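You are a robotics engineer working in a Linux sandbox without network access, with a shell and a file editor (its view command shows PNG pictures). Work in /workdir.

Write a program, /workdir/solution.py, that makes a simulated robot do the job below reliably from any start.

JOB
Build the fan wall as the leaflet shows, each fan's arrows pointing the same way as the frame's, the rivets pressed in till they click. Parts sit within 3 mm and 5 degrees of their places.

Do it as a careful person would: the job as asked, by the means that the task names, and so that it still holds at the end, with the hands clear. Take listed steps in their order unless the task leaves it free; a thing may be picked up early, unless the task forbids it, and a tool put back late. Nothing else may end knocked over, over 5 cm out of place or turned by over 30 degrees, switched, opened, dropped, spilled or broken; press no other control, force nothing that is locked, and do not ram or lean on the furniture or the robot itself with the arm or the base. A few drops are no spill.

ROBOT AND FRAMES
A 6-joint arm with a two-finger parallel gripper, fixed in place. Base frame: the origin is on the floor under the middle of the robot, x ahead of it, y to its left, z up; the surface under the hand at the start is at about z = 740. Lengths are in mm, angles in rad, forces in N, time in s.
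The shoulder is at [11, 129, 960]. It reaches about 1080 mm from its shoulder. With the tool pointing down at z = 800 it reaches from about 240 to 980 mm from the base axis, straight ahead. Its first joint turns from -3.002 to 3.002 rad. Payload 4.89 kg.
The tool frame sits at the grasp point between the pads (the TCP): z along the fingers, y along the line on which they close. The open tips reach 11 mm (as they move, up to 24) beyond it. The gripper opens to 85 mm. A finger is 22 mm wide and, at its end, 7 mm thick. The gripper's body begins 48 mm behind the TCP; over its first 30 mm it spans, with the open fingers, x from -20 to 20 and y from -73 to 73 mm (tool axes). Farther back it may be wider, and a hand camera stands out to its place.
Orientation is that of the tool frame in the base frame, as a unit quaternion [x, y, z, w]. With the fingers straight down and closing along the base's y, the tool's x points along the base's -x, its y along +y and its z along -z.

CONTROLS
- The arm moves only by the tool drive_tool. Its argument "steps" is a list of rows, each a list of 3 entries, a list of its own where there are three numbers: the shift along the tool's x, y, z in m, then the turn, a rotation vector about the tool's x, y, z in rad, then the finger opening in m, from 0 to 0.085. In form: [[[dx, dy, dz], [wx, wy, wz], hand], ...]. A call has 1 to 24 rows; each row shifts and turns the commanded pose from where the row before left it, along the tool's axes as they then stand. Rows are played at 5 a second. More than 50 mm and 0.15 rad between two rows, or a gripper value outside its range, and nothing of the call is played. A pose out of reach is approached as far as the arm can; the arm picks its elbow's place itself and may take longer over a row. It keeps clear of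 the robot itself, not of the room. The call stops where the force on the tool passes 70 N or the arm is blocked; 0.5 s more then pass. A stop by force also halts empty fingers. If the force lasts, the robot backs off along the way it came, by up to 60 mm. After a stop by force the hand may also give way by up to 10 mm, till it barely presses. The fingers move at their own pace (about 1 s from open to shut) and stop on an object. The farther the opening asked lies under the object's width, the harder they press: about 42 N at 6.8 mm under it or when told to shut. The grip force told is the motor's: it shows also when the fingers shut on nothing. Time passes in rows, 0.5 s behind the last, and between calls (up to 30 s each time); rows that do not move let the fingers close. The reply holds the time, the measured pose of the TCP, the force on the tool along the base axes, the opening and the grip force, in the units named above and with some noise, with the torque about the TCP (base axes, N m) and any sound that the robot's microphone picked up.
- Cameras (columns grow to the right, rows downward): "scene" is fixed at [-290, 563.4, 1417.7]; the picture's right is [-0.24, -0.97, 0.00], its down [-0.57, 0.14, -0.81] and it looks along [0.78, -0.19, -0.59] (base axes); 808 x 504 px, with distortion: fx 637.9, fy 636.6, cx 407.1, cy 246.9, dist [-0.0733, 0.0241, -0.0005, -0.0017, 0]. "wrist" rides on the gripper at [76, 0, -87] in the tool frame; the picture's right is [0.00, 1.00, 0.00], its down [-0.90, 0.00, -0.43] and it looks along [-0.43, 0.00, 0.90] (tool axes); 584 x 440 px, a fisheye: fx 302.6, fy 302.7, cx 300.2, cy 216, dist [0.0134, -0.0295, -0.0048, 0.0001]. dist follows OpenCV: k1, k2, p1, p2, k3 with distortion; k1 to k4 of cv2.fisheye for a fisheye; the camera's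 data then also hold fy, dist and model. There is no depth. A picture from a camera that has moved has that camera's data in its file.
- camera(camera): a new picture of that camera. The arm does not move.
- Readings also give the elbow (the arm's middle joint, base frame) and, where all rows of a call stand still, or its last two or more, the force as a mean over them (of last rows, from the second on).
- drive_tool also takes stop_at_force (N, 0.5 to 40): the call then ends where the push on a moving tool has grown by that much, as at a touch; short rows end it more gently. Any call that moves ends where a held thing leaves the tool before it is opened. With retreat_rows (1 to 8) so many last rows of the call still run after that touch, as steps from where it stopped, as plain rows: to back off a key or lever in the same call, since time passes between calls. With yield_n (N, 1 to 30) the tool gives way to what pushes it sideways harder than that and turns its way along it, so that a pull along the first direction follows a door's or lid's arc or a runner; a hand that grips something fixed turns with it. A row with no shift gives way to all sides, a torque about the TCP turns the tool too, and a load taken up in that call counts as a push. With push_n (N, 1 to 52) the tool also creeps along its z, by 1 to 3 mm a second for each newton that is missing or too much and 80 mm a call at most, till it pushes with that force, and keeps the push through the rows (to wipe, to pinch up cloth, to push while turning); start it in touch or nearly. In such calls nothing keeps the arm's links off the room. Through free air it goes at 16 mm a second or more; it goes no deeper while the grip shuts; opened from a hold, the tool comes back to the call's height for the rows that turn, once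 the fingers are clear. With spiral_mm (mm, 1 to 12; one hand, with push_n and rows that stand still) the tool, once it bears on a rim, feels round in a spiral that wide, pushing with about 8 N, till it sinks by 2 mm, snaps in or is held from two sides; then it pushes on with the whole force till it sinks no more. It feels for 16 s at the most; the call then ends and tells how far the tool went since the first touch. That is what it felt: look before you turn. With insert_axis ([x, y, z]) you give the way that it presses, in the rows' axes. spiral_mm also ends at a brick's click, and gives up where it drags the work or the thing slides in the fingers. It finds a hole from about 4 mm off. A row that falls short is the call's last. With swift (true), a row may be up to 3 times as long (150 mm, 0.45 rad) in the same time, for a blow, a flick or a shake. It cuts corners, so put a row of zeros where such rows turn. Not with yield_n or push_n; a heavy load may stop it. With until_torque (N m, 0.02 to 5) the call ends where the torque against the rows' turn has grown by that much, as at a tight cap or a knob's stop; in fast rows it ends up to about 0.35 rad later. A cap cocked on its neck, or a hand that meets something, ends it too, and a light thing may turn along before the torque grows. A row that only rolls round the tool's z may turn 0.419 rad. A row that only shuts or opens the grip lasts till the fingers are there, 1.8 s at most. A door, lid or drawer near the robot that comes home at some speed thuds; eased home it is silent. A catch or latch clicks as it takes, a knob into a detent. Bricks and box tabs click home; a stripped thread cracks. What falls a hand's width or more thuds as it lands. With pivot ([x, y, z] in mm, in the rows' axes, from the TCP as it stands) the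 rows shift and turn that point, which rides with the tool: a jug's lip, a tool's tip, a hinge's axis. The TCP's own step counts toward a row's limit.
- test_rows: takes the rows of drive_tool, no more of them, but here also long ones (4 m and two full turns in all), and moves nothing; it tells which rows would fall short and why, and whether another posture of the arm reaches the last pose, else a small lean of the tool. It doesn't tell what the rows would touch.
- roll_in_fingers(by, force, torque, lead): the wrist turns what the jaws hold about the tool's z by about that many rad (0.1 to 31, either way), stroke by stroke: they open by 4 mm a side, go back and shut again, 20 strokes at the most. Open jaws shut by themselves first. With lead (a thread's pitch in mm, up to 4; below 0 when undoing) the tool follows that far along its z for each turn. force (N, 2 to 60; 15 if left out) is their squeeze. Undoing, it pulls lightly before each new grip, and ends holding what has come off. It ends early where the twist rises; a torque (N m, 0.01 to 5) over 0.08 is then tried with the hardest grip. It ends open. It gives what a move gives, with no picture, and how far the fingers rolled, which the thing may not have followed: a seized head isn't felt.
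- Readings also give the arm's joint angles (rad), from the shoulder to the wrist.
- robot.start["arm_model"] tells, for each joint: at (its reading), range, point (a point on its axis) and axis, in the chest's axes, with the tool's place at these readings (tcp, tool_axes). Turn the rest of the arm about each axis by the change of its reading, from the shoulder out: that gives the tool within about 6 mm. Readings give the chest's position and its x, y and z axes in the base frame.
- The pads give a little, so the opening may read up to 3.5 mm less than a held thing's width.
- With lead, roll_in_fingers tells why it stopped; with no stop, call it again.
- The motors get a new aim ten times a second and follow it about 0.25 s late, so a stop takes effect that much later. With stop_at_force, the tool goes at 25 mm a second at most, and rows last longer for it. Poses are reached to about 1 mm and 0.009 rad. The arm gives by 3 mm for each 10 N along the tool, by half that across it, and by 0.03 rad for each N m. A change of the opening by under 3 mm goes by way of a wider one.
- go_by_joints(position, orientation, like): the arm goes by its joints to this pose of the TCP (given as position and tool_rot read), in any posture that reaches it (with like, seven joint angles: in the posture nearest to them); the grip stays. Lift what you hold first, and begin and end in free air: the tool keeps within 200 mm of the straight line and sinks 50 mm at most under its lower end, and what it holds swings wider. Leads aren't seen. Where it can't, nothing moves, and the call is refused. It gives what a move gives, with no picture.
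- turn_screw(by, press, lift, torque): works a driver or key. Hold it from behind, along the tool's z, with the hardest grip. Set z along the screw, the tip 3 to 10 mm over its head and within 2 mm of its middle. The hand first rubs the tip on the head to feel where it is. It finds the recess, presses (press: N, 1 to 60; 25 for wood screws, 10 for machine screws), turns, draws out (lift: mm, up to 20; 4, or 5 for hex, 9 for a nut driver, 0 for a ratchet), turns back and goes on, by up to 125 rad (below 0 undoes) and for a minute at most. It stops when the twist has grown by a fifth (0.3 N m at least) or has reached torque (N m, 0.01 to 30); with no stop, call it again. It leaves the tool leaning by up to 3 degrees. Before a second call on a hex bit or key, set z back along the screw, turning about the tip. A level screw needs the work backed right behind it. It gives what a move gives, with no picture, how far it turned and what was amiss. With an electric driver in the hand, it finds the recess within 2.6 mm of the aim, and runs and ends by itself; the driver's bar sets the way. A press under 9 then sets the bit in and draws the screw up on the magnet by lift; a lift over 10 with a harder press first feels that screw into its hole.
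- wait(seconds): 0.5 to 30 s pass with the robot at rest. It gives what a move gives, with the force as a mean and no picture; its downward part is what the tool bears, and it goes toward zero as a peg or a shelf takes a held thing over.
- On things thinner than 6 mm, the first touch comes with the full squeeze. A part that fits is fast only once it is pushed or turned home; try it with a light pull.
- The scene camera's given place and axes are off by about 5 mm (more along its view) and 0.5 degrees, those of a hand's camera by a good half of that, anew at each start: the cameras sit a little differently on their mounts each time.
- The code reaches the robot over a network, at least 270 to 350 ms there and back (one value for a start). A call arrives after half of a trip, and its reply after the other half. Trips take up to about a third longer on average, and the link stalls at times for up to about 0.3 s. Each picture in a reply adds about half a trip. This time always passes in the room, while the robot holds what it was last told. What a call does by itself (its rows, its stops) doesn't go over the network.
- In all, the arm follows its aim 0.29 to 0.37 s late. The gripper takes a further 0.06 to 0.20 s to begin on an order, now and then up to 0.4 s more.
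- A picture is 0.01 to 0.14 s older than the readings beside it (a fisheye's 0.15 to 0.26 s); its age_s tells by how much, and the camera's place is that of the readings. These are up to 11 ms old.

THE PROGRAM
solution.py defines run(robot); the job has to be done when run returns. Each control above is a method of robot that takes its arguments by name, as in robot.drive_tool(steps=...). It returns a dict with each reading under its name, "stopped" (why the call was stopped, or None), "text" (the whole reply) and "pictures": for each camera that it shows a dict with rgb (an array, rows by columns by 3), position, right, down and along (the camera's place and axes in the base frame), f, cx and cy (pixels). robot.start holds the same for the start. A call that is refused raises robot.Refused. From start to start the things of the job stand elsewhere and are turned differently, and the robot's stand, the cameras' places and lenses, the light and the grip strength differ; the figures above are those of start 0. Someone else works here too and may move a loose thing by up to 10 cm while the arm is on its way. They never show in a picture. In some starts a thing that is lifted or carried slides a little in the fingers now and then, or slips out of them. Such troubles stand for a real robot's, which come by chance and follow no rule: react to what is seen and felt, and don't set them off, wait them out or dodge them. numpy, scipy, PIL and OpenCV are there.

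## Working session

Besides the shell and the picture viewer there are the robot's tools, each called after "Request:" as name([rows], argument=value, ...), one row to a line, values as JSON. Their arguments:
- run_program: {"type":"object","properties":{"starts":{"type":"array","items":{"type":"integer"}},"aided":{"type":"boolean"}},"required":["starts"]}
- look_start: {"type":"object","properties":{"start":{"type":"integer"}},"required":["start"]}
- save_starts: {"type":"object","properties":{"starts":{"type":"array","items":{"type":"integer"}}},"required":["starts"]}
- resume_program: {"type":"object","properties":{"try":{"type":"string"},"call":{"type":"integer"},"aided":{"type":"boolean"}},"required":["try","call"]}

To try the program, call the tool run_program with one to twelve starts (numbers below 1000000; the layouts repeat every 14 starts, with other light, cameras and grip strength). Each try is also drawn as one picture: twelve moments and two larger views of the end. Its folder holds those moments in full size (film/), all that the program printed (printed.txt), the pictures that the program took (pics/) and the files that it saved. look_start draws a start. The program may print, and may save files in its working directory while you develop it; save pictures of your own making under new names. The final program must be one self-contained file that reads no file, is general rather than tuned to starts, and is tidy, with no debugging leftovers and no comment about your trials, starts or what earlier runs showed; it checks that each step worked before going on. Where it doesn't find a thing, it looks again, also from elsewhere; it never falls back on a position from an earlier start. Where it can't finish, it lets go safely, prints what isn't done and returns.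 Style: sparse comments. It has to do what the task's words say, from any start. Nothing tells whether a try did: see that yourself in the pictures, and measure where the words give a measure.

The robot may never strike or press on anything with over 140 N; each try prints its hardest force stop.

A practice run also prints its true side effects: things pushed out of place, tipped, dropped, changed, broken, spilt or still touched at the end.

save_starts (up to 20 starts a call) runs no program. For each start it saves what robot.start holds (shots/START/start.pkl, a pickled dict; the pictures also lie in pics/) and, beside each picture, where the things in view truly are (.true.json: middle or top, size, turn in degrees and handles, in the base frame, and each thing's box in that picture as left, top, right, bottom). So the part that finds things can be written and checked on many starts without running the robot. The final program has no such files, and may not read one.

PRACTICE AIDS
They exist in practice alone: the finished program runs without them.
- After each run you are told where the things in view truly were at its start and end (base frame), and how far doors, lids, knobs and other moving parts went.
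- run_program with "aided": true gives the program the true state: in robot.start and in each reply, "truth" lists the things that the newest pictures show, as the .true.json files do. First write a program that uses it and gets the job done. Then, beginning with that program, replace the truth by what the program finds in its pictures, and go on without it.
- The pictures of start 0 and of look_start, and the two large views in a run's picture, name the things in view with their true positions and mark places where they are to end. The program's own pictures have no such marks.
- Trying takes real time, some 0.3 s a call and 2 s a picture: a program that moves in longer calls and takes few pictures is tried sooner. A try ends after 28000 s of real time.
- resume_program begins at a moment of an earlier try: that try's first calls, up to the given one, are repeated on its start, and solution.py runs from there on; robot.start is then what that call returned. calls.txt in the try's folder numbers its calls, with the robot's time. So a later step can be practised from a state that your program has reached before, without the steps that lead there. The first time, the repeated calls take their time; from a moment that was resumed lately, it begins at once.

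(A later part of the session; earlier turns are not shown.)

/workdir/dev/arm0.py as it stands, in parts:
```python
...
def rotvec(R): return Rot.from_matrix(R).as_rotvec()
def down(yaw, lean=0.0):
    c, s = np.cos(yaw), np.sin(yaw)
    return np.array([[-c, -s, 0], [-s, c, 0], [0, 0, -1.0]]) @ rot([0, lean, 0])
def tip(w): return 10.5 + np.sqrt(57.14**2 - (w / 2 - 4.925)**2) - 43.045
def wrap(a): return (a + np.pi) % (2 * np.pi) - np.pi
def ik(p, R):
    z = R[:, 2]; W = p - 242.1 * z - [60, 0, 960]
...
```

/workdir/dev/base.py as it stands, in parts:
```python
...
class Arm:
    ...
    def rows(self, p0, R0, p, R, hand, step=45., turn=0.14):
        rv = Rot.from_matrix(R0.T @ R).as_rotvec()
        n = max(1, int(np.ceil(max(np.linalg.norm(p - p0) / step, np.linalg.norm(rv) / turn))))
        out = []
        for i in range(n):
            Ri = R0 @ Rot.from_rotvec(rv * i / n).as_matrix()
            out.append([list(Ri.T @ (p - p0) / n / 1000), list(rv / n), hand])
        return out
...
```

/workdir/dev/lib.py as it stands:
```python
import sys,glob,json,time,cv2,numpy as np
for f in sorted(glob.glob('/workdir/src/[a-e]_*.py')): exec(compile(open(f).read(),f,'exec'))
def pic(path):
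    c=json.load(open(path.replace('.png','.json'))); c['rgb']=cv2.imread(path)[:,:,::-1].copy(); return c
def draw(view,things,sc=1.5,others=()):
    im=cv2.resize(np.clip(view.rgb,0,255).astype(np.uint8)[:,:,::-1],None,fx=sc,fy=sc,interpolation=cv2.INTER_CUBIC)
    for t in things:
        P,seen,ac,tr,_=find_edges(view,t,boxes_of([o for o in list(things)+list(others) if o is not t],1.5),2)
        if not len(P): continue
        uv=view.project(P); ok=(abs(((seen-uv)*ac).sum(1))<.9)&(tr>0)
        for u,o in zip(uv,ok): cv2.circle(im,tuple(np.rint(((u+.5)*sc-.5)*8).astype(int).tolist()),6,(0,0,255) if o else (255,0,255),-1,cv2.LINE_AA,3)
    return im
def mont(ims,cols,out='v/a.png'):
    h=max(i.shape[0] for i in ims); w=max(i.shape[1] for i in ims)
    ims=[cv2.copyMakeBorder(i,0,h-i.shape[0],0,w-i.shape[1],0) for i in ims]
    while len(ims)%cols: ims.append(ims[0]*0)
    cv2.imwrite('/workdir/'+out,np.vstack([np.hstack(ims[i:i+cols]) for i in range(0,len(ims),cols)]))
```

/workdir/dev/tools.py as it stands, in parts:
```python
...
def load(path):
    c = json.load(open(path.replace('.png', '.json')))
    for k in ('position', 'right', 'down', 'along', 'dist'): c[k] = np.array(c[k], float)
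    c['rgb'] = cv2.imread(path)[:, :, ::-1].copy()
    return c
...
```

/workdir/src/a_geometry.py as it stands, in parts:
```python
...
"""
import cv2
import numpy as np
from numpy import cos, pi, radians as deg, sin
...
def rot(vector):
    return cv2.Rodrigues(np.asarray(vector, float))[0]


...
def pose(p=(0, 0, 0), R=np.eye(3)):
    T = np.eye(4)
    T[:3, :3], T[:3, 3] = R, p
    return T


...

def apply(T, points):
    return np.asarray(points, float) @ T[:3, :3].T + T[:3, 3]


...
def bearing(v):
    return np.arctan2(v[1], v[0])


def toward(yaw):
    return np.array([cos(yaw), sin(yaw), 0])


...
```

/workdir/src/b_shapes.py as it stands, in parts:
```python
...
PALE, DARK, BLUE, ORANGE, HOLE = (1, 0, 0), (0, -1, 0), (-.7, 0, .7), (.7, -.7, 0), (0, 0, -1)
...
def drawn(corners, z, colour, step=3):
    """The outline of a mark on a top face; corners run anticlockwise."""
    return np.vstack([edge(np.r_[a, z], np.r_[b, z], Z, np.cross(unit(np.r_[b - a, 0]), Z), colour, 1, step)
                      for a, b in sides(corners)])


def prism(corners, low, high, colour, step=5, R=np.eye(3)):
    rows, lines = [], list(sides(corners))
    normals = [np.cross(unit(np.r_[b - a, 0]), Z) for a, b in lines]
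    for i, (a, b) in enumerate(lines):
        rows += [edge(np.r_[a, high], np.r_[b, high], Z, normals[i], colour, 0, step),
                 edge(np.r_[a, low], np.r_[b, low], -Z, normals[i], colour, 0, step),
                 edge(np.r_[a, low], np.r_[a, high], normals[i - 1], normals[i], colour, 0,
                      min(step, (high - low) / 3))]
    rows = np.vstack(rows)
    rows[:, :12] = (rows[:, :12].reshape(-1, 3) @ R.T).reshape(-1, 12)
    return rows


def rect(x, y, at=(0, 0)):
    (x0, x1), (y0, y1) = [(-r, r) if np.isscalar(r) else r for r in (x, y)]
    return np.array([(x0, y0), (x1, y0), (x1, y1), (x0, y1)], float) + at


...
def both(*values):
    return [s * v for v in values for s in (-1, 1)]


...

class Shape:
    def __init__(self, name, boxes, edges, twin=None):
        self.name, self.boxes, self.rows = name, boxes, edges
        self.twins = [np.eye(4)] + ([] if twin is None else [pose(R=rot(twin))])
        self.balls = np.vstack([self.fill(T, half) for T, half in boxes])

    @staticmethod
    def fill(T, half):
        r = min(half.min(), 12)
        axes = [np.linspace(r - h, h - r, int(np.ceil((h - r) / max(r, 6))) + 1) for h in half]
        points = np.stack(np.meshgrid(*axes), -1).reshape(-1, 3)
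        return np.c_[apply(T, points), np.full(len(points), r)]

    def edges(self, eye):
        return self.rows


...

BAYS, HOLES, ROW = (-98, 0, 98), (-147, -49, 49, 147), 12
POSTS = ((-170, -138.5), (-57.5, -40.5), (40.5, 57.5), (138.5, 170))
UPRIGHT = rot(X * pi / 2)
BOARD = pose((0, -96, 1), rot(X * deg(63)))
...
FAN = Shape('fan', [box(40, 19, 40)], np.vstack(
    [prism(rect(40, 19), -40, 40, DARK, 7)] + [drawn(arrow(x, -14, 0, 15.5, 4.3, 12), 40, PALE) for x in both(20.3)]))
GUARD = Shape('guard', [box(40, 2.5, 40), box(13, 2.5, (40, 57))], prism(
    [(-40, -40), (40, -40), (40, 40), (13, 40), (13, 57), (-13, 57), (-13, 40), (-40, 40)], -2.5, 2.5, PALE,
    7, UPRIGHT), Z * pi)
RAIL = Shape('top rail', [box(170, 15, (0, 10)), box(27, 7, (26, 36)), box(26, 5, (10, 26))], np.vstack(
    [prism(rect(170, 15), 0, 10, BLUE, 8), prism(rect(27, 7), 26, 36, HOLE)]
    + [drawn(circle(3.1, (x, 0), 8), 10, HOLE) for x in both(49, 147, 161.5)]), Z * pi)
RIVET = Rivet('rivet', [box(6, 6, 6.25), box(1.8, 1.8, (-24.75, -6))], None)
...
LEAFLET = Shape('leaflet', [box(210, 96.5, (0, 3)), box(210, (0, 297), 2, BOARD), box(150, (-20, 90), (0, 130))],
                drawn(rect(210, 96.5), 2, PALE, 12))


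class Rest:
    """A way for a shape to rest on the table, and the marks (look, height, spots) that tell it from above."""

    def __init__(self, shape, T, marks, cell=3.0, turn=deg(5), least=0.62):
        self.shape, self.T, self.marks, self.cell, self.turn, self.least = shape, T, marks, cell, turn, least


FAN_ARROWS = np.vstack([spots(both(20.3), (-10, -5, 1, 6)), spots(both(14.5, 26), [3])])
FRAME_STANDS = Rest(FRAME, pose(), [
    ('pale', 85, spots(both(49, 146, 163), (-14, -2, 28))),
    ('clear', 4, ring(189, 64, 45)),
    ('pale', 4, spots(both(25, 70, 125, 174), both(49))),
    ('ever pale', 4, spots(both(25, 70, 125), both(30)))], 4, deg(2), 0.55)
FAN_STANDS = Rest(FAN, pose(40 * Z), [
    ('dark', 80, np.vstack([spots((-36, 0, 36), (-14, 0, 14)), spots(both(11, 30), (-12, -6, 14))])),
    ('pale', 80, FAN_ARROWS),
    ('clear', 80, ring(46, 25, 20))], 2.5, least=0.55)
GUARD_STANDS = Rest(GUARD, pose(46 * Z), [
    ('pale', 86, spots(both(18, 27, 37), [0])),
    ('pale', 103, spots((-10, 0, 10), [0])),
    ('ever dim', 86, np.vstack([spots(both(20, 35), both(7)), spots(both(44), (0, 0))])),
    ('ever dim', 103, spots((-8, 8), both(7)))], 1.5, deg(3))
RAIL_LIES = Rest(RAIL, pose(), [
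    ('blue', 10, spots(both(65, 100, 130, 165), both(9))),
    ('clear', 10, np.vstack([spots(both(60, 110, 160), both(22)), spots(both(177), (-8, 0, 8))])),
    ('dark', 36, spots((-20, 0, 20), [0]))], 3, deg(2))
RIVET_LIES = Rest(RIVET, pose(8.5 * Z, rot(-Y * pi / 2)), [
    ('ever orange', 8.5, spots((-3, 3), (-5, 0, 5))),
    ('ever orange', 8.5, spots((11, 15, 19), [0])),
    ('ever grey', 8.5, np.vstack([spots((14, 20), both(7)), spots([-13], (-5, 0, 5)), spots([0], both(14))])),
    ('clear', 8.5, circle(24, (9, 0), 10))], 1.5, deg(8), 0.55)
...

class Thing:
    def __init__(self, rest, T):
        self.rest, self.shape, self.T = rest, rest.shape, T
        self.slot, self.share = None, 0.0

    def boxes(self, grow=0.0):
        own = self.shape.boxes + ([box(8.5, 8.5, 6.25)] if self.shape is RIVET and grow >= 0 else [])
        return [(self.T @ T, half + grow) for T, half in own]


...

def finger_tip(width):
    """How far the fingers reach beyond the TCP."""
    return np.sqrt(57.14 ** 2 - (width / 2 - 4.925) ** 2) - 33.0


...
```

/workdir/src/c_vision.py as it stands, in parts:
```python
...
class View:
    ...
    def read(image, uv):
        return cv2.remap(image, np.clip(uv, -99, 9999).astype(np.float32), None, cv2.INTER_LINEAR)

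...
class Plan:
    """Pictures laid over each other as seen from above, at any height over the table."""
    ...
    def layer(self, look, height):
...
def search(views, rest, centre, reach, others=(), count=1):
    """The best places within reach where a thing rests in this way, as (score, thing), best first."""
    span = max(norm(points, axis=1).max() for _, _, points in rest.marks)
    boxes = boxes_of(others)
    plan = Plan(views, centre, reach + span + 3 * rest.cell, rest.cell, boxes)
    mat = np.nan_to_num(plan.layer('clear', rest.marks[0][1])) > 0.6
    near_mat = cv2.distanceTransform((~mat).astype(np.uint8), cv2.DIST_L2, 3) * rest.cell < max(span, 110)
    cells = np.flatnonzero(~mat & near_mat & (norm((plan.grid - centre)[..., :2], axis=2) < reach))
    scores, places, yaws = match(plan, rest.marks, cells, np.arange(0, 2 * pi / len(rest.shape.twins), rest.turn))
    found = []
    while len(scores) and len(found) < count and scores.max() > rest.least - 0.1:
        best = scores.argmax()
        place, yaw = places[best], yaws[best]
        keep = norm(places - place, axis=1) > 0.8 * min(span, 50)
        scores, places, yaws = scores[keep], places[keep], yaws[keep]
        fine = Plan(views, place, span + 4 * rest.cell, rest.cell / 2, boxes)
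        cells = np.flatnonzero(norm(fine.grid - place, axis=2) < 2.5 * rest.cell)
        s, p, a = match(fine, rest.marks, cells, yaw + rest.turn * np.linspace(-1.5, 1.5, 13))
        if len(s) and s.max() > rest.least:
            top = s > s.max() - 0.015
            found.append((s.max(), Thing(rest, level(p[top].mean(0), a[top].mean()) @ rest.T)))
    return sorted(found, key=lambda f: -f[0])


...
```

View /workdir/v/a.png

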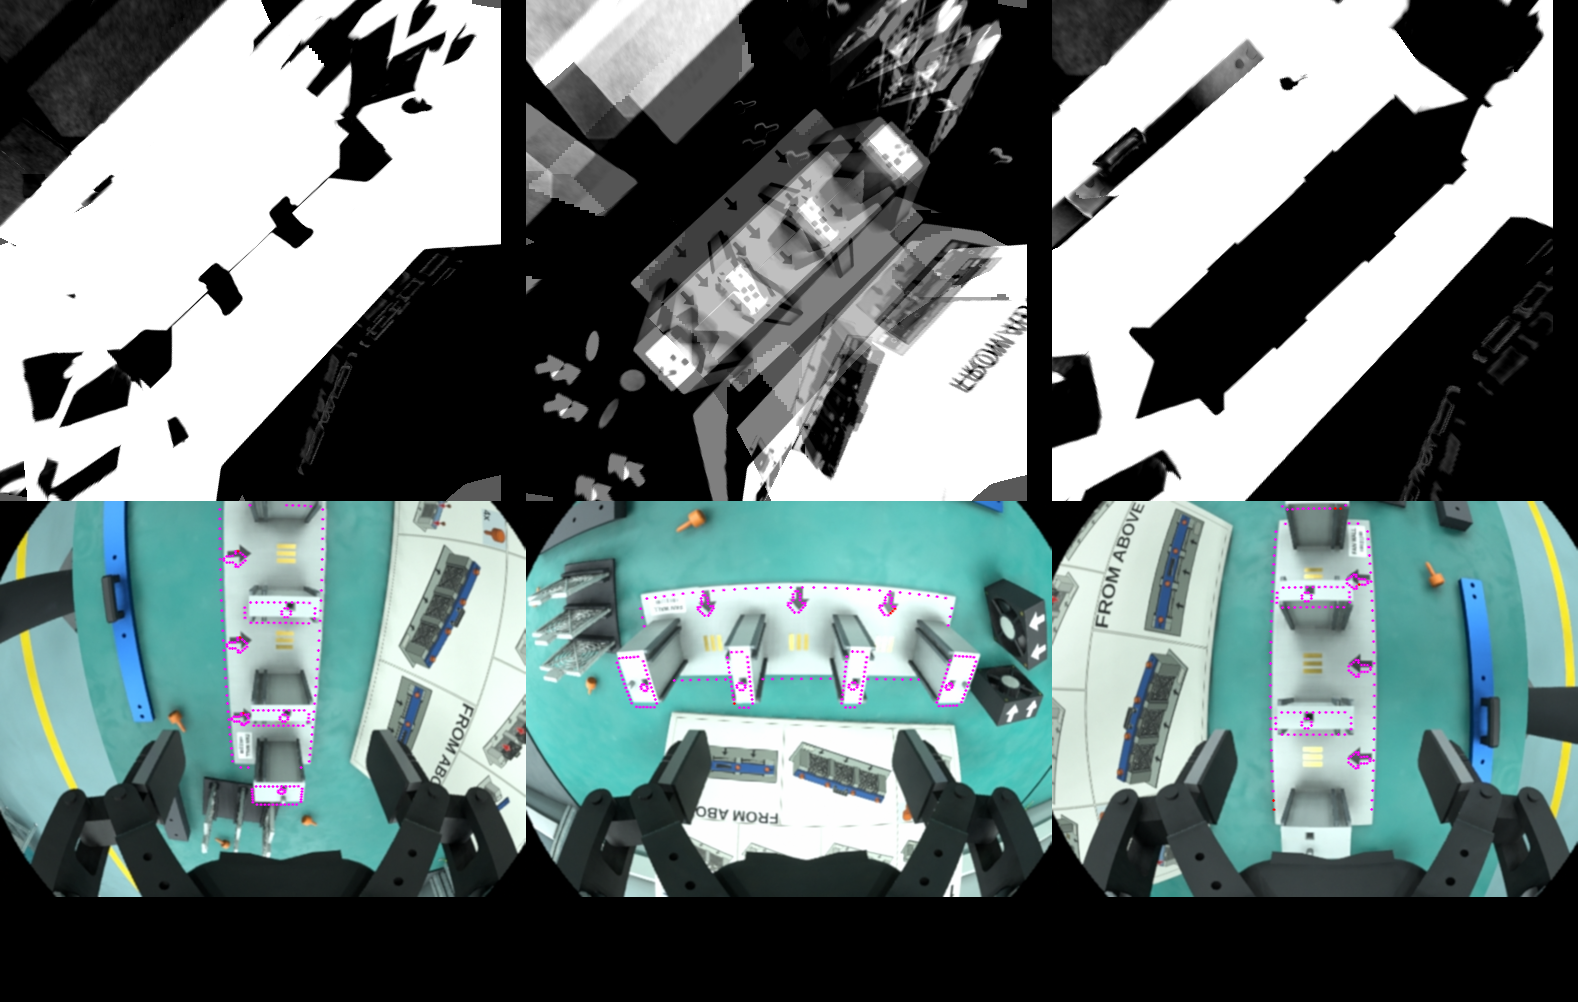

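```bash
cd /workdir; sed -i "s/plan.layer('clear', rest.marks\[0\]\[1\])/plan.layer('clear', rest.T[2, 3])/" src/c_vision.py; (python dev/t1.py 16 17 18 20 21 > /tmp/o1 2>&1 & python dev/t1.py 22 24 26 27 > /tmp/o2 2>&1; wait); cat /tmp/o1 /tmp/o2 | cut -c1-200
```

```text
16 leaflet 1.00 7.6/0   16 frame 0.54 7.4/0 | 0.20 59.7/-180   
  cal 0.95 0.6/-0 z 740.02 [-2.75  3.59  2.04] [-5.1  0.2 -0.7] 14.2s
   top rail 0.80 0.5/-0 5.0s
   fan 0.98 1.0/0 | 0.99 0.5/0 | 0.89 0.7/0 | 0.27 499.5/139 3.3s
   rack 0.74 0.1/0 | 0.19 317.0/-83 3.0s
   guard 0.80 0.1/-0 | 0.76 0.6/0 | 0.75 0.3/-0 | 0.46 37.5/4 3.3s
   holder 0.96 0.7/-0 3.1s
   rivet 0.81 1.0/-4 | 0.84 0.6/3 | 0.84 1.4/-8 | 0.29 6.1/119 2.9s
   close ['fan 0.93 0.1', 'fan 0.92 0.5', 'fan 0.91 0.4', 'rail 0.92 0.2', 'rivet 0.77 0.7', 'guard 0.86 0.2']
17 leaflet 0.93 3.6/180 | 0.24 226.6/-13   17 frame 0.71 5.1/0 | 0.27 47.3/-180   
  cal 0.97 1.3/0 z 739.89 [3.32 0.09 2.49] [-0.6  5.   1.1] 14.1s
   top rail 0.78 1.3/0 5.7s
   fan 0.97 1.3/0 | 0.96 1.0/1 | 0.94 0.0/-0 | 0.37 551.5/-78 2.4s
   rack 0.87 1.0/0 4.1s
   guard 0.88 1.4/-0 | 0.78 0.8/0 | 0.76 0.5/0 | 0.55 49.1/-2 3.9s
   holder 0.97 1.0/0 2.9s
   rivet 0.92 1.1/2 | 0.85 0.7/-5 | 0.88 0.8/-2 | 0.84 2.0/3 4.9s
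   close ['fan 0.92 0.7', 'fan 0.94 0.2', 'rail 0.96 0.5', 'rivet 0.73 0.9', 'guard 0.79 0.4']
18 leaflet 1.00 1.7/0   18 frame 0.92 1.5/0 | 0.31 47.3/-180   
  cal 0.95 1.1/0 z 740.36 [-2.63  0.12 -1.31] [-0.1  7.7  4. ] 14.6s
   top rail 0.79 0.6/0 7.2s
   fan 0.98 0.7/-0 | 0.94 0.8/-0 | 0.96 1.4/0 | 0.30 644.2/-66 4.0s
   rack 0.74 0.6/0 | 0.16 291.6/7 2.7s
   guard 0.88 1.1/-0 | 0.83 1.2/-0 | 0.77 1.6/0 | 0.35 28.4/-6 5.7s
   holder 0.85 1.5/0 3.4s
   rivet 0.85 1.7/-3 | 0.88 0.4/-0 | 0.91 1.6/-4 | 0.82 1.3/-5 3.9s
   close ['fan 0.95 0.2', 'fan 0.98 0.8', 'fan 0.93 0.6', 'rail 0.95 0.2', 'rivet 0.78 0.7']
20 leaflet 0.99 2.4/-0   20 frame 0.91 3.0/0 | 0.31 42.3/180   
  cal 0.97 0.3/0 z 740.00 [ 1.64  1.39 -3.27] [-0.2  4.  -2.2] 13.8s
   top rail 0.83 1.2/-0 7.0s
   fan 0.98 1.1/1 | 0.96 0.9/0 | 0.98 1.1/1 | 0.34 504.2/-35 3.3s
   rack 0.83 1.3/0 | 0.25 315.8/-85 2.7s
   guard 0.85 1.2/-0 | 0.81 0.7/-0 | 0.81 1.6/-0 | 0.43 38.9/3 3.8s
   holder 0.94 1.2/0 3.5s
   rivet 0.87 0.6/1 | 0.88 1.5/4 | 0.83 1.0/-3 | 0.87 0.1/-1 3.6s
   close ['fan 0.94 0.6', 'fan 0.95 0.4', 'fan 0.86 0.1', 'rail 0.96 0.1', 'rivet 0.80 0.8', 'guard 0.79 0.2']
21 leaflet 1.00 3.9/-0   21 frame 0.91 4.7/-0   
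  cal 0.94 0.9/0 z 740.16 [ 1.57 -2.46  0.04] [-2.8  5.3 -2. ] 13.6s
   top rail 0.80 1.3/-0 7.3s
   fan 0.88 0.6/0 | 0.93 1.4/-0 | 0.87 1.3/-0 | 0.28 535.5/-159 3.2s
   rack 0.73 0.2/0 | 0.13 191.5/-3 2.3s
   guard 0.85 1.3/-0 | 0.81 0.3/-0 | 0.74 0.4/0 | 0.38 38.4/-1 3.8s
   holder 0.93 1.4/0 3.1s
   rivet 0.99 1.9/2 | 0.87 1.4/-1 | 0.80 0.9/-5 | 0.79 1.8/7 3.0s
   close ['fan 0.96 0.8', 'fan 0.93 0.6', 'rail 0.94 0.9', 'rivet 0.79 0.7', 'guard 0.84 0.5']
22 leaflet 1.00 3.9/-0   22 frame 0.93 3.5/-0 | 0.28 45.3/180   
  cal 0.97 0.4/0 z 739.84 [ 0.37 -2.68 -3.69] [-1.1  2.9 -1. ] 13.2s
   top rail 0.80 1.0/0 7.4s
   fan 0.96 0.5/0 | 0.97 1.0/-0 | 0.94 0.4/-0 | 0.35 602.8/-161 3.7s
   rack 0.65 1.1/-0 2.9s
   guard 0.87 0.5/-0 | 0.81 1.3/-0 | 0.79 0.9/-0 | 0.28 36.4/-29 4.5s
   holder 0.94 1.3/-0 3.7s
   rivet 0.94 0.2/1 | 0.86 1.6/-5 | 0.82 0.6/4 | 0.81 0.3/3 3.0s
   close ['fan 0.97 0.8', 'fan 0.91 0.4', 'fan 0.96 0.3', 'rail 0.96 0.2', 'rivet 0.78 1.2', 'guard 0.83 0.3']
24 leaflet 0.88 6.7/1   24 frame 0.78 6.8/1 | 0.26 37.5/-179   
  cal 0.96 0.8/0 z 740.17 [0.82 3.9  3.32] [-2.8 -2.2 -2.3] 14.5s
   top rail 0.76 0.4/0 8.2s
   fan 0.99 0.1/1 | 1.00 0.9/-1 | 0.97 0.3/-0 | 0.30 514.6/-176 4.0s
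   rack 0.72 0.5/-0 3.9s
   guard 0.84 1.0/-0 | 0.86 1.0/-0 | 0.78 0.5/-0 | 0.42 39.9/4 3.9s
   holder 0.90 0.3/0 3.4s
   rivet 1.00 0.7/-0 | 0.82 0.2/0 | 0.79 0.4/4 | 0.75 1.3/2 3.6s
   close ['fan 0.97 0.8', 'fan 0.98 1.3', 'fan 0.96 0.9', 'rail 0.97 0.9', 'rivet 0.78 1.2', 'guard 0.77 0.2']
26 leaflet 0.99 4.2/0 | 0.15 225.2/171   26 frame 0.90 4.3/-0 | 0.11 601.2/176   
  cal 0.97 1.0/-0 z 740.22 [-0.37 -1.99 -1.28] [-0.2  5.9  3.7] 16.1s
   top rail 0.82 1.6/0 6.4s
   fan 0.98 1.4/1 | 0.97 0.6/-1 | 0.98 1.4/0 | 0.28 547.0/99 2.8s
   rack 0.79 2.2/0 | 0.30 515.0/85 2.7s
   guard 0.78 1.6/0 | 0.78 1.6/0 | 0.75 1.1/0 | 0.48 41.7/3 4.4s
   holder 0.91 1.7/-0 3.4s
   rivet 0.88 1.8/1 | 0.86 2.1/-7 | 0.88 1.8/-2 | 0.85 1.5/1 3.5s
   close ['fan 0.98 0.8', 'fan 0.97 0.3', 'rail 0.96 0.3', 'rivet 0.86 2.1', 'guard 0.86 0.5']
27 leaflet 0.63 1.6/-180   27 frame 0.58 1.2/-1 | 0.32 51.0/180   
  cal 0.96 0.1/-0 z 739.67 [-1.91 -0.86  5.63] [ 4.1  5.6 -0.7] 14.8s
   top rail 0.79 0.9/-0 6.9s
   fan 1.00 0.6/0 | 0.98 0.4/-0 | 0.95 0.6/0 | 0.35 574.5/49 2.8s
   rack 0.63 0.2/-0 | 0.11 192.1/-80 2.7s
   guard 0.80 1.0/-0 | 0.78 0.3/-0 | 0.78 0.7/-0 | 0.43 48.6/-10 4.0s
   holder 0.91 0.5/0 3.3s
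   rivet 0.83 0.8/3 | 0.82 0.4/4 | 0.80 1.3/-4 | 0.84 1.4/6 3.7s
   close ['fan 0.93 0.5', 'fan 0.96 0.7', 'fan 0.89 0.4', 'rail 0.99 0.4', 'rivet 0.76 0.8', 'guard 0.74 0.6']
```

```bash
cd /workdir; python - <<'E'
s=open('src/b_shapes.py').read()
s=s.replace('''def prism(corners, low, high, colour, step=5, R=np.eye(3)):''','''def prism(corners, low, high, colour, step=5, T=np.eye(4)):''')
s=s.replace('''    rows[:, :12] = (rows[:, :12].reshape(-1, 3) @ R.T).reshape(-1, 12)
''','''    rows[:, :12] = (rows[:, :12].reshape(-1, 3) @ T[:3, :3].T).reshape(-1, 12)
    rows[:, :3] += T[:3, 3]
''')
s=s.replace("UPRIGHT = rot(X * pi / 2)","UPRIGHT = pose(R=rot(X * pi / 2))")
s=s.replace('''                drawn(rect(210, 96.5), 2, PALE, 12))''','''                np.vstack([drawn(rect(210, 96.5), 2, PALE, 12), prism(rect(210, (0, 297)), -1, 1, PALE, 12, BOARD)]))''')
s=s.replace('''class Rest:
    """A way for a shape to rest on the table, and the marks (look, height, spots) that tell it from above."""

    def __init__(self, shape, T, marks, cell=3.0, turn=deg(5), least=0.62):
        self.shape, self.T, self.marks, self.cell, self.turn, self.least = shape, T, marks, cell, turn, least
''','''class Rest:
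    """A way for a shape to rest on the table, and the marks (look, height, spots) that tell it from above."""

    def __init__(self, shape, T, marks, cell=3.0, turn=deg(5), least=0.62):
        self.shape, self.T, self.marks, self.cell, self.turn, self.least = shape, T, marks, cell, turn, least
        self.grips = []

    def take(self, tips, yaw, leans, width, opening, cost=0.0, exact=True):
        """Adds grips with the fingertips at this point, closing across yaw; leans (degrees) point toward yaw."""
        for lean in deg(leans):
            point = np.r_[tips[:2], max(tips[2], 2.3 + 11 * abs(sin(lean)))]
            for sign in (1, -1):
                R = down(yaw + pi * (sign > 0), sign * lean)
                T = inv(self.T) @ pose(point - finger_tip(width) * R[:, 2], R)
                self.grips.append(Grip(T, width, opening, cost + abs(lean) * (2 if sign * lean > 0 else 5), exact))
''')
s=s.replace('''class Shape:
''','''Grip = namedtuple('Grip', 'T width opening cost exact')
Slot = namedtuple('Slot', 'name shape T entry tip release')


class Shape:
''')
s=s.replace('''

class Thing:''','''
FAN_STANDS.take((0, 0, 58), 0, (0, *both(12, 24, 36, 45)), 38, 58)
for side in (0, pi):
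    FAN_STANDS.take(toward(side) * -20 + 60 * Z, side, (30, 45, 55), 38, 58, 2)
    FAN_STANDS.take(toward(side + pi / 2) * -3 + 56 * Z, side + pi / 2, (0, 15, 30, 45, 55), 80, 85, 3)
for lean in (0, 10, 20, 30):
    GUARD_STANDS.take((0, 0, 88.5 + 11 * sin(deg(lean))), 0, sorted({lean, -lean}), 5, 24, lean / 10)
RAIL_LIES.take((0, 0, 15), 0, (0, *both(12, 24)), 14, 38)
for lean in (30, 35, 40, 45):
    RIVET_LIES.take((6.5 - 11 * cos(deg(lean)) + 6.2, 0, 0), 0, [lean], 17, 32, abs(lean - 35) / 5)
for yaw in deg(np.arange(0, 360, 15)):
    RIVET_LIES.take((9 * sin(yaw) ** 2, 0, 0), yaw, (0, 20, 35, 45, 52), 17 + 14 * sin(yaw) ** 2,
                    32 + 16 * sin(yaw) ** 2, 2 + 3 * abs(sin(2 * yaw)), False)

SLOTS = ([Slot(f'fan {i + 1}', FAN, pose((x, ROW, 44)), 81, -40 * Z, 54) for i, x in enumerate(BAYS)]
         + [Slot(f'guard {i + 1}', GUARD, pose((x, -14.5, 44)), 81, -40 * Z, 18) for i, x in enumerate(BAYS)]
         + [Slot('the top rail', RAIL, pose((0, ROW, 85)), 9, 0 * Z, 28)]
         + [Slot(f'rivet {i + 1}', RIVET, pose((x, ROW, 107.5)), 12.3, -24.75 * Z, 26) for i, x in enumerate(HOLES)])


class Thing:''')
a=s.index('def finger_tip'); hand=s[a:]; s=s[:a].rstrip()+'\n\n\n'
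hand=hand.rstrip()+'''


def hand_balls(width):
    w, tip = width / 2, finger_tip(width)
    half = [(x, w + 3.5, tip - z, 3.5) for x in (-7.5, 0, 7.5) for z in (3.5, 11, 21, 33)]
    half += [(x, w + 6.5, tip - z, 6.5) for x in both(1.5) for z in (13.5, 22, 31)]
    half += [(x, y, z, r) for x in both(7) for y, z, r in (
        (w + 9, tip - 45, 10), (w + 26, tip - 50, 11), (w / 2 + 9, -55, 14), (w / 2 + 40, -60, 15), (60, -80, 17))]
    body = [(0, 0, -z, 46) for z in (92, 130, 165)] + [(0, 0, -z, 53) for z in (205, 245, 280)]
    body += [(83, 0, -101, 33), (55, 0, -125, 16), (-45, 0, -130, 26)]
    return np.vstack([half, np.array(half) * (1, -1, 1, 1), body])


'''
s=s.replace('''BAYS, HOLES, ROW =''','''@@BAYS, HOLES, ROW =''',1)
s=s.replace("Grip = namedtuple",hand+"Grip = namedtuple",1).replace('@@','')
open('src/b_shapes.py','w').write(s)
s=open('src/a_geometry.py').read()
s=s.replace("import cv2\n","from collections import namedtuple\n\nimport cv2\n")
s=s.replace('''def apply(T, points):''','''def down(yaw, lean=0.0):
    """The tool pointing down with its camera on the side away from yaw; a positive lean raises the camera."""
    return rot(Z * yaw) @ np.diag([-1.0, 1, -1]) @ rot(Y * lean)


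def apply(T, points):''')
open('src/a_geometry.py','w').write(s)
E
cat > dev/t2.py <<'E'
exec(open('/workdir/dev/lib.py').read())
import pickle
for i in range(14):
    s=pickle.load(open('shots/%d/start.pkl'%i,'rb')); v=View(s['pictures']['scene']); base=np.array([60,0,960.])
    P=Plan([v],base,1050,10,[]); g=P.grid-base
    mat=(np.nan_to_num(P.layer('clear',0))>.6)&(norm(g[...,:2],axis=2)<1050)
    mat=cv2.erode(mat.astype(np.uint8),np.ones((3,3)))>0
    T=json.load(open(glob.glob('shots/%d/pics/*scene.true.json'%i)[0])); T=T['things'] if isinstance(T,dict) else T
    az=[np.degrees(bearing(np.array(t['centre'])-base)) for t in T]
    print(i,np.degrees(np.percentile(bearing(g[mat].T),(0,1,50,99,100))).round(),'things',round(min(az)),round(max(az)),len(T))
for lam in (30,35,40,45):
    l=deg(lam); h=7.3; s=22*cos(l)-12.2
    g=[g for g in RIVET_LIES.grips if g.exact][::2][(lam-30)//5]
    print(lam,np.round((-11+h*sin(l)+s*cos(l),finger_tip(17)-h*cos(l)+s*sin(l)),1),inv(g.T)[:3,3].round(1),inv(g.T)[:3,2].round(2),g.cost)
E
python dev/t2.py
```

```text
0 [-9.  5. 56. 79. 80.] things 15 72 14
1 [ 20.  21.  53.  98. 100.] things 31 77 12
2 [ -2.  -1.  56. 102. 108.] things 11 77 12
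3 [ -7.  -1.  48.  87. 120.] things 13 71 14
4 [ -8.  -4.  36. 101. 109.] things 2 75 12
5 [ 1.  5. 45. 96. 97.] things 26 83 14
6 [ 2.  3. 38. 90. 94.] things 13 71 12
7 [  7.   9.  40.  95. 108.] things 20 81 13
8 [-45. -11.  36.  85.  88.] things 17 77 14
9 [-162. -108.   33.   83.  180.] things 8 74 14
10 [-12.  -2.  54.  83.  85.] things 4 75 14
11 [-37. -29.  42.  81.  82.] things 22 74 12
12 [-39. -36.  53.  88.  90.] things 18 81 12
13 [  1.   2.  52. 102. 104.] things 18 84 12
30 [-1.4 21.1] [-2.4  0.  21.8] [-0.87  0.   -0.5 ] 2.0471975511965974
35 [-2.  21.4] [-3.1  0.  22. ] [-0.82  0.   -0.57] 1.2217304763960306
40 [-2.7 21.4] [-3.8  0.  21.9] [-0.77  0.   -0.64] 2.396263401595464
45 [-3.5 21.2] [-4.6  0.  21.7] [-0.71  0.   -0.71] 3.5707963267948966
```

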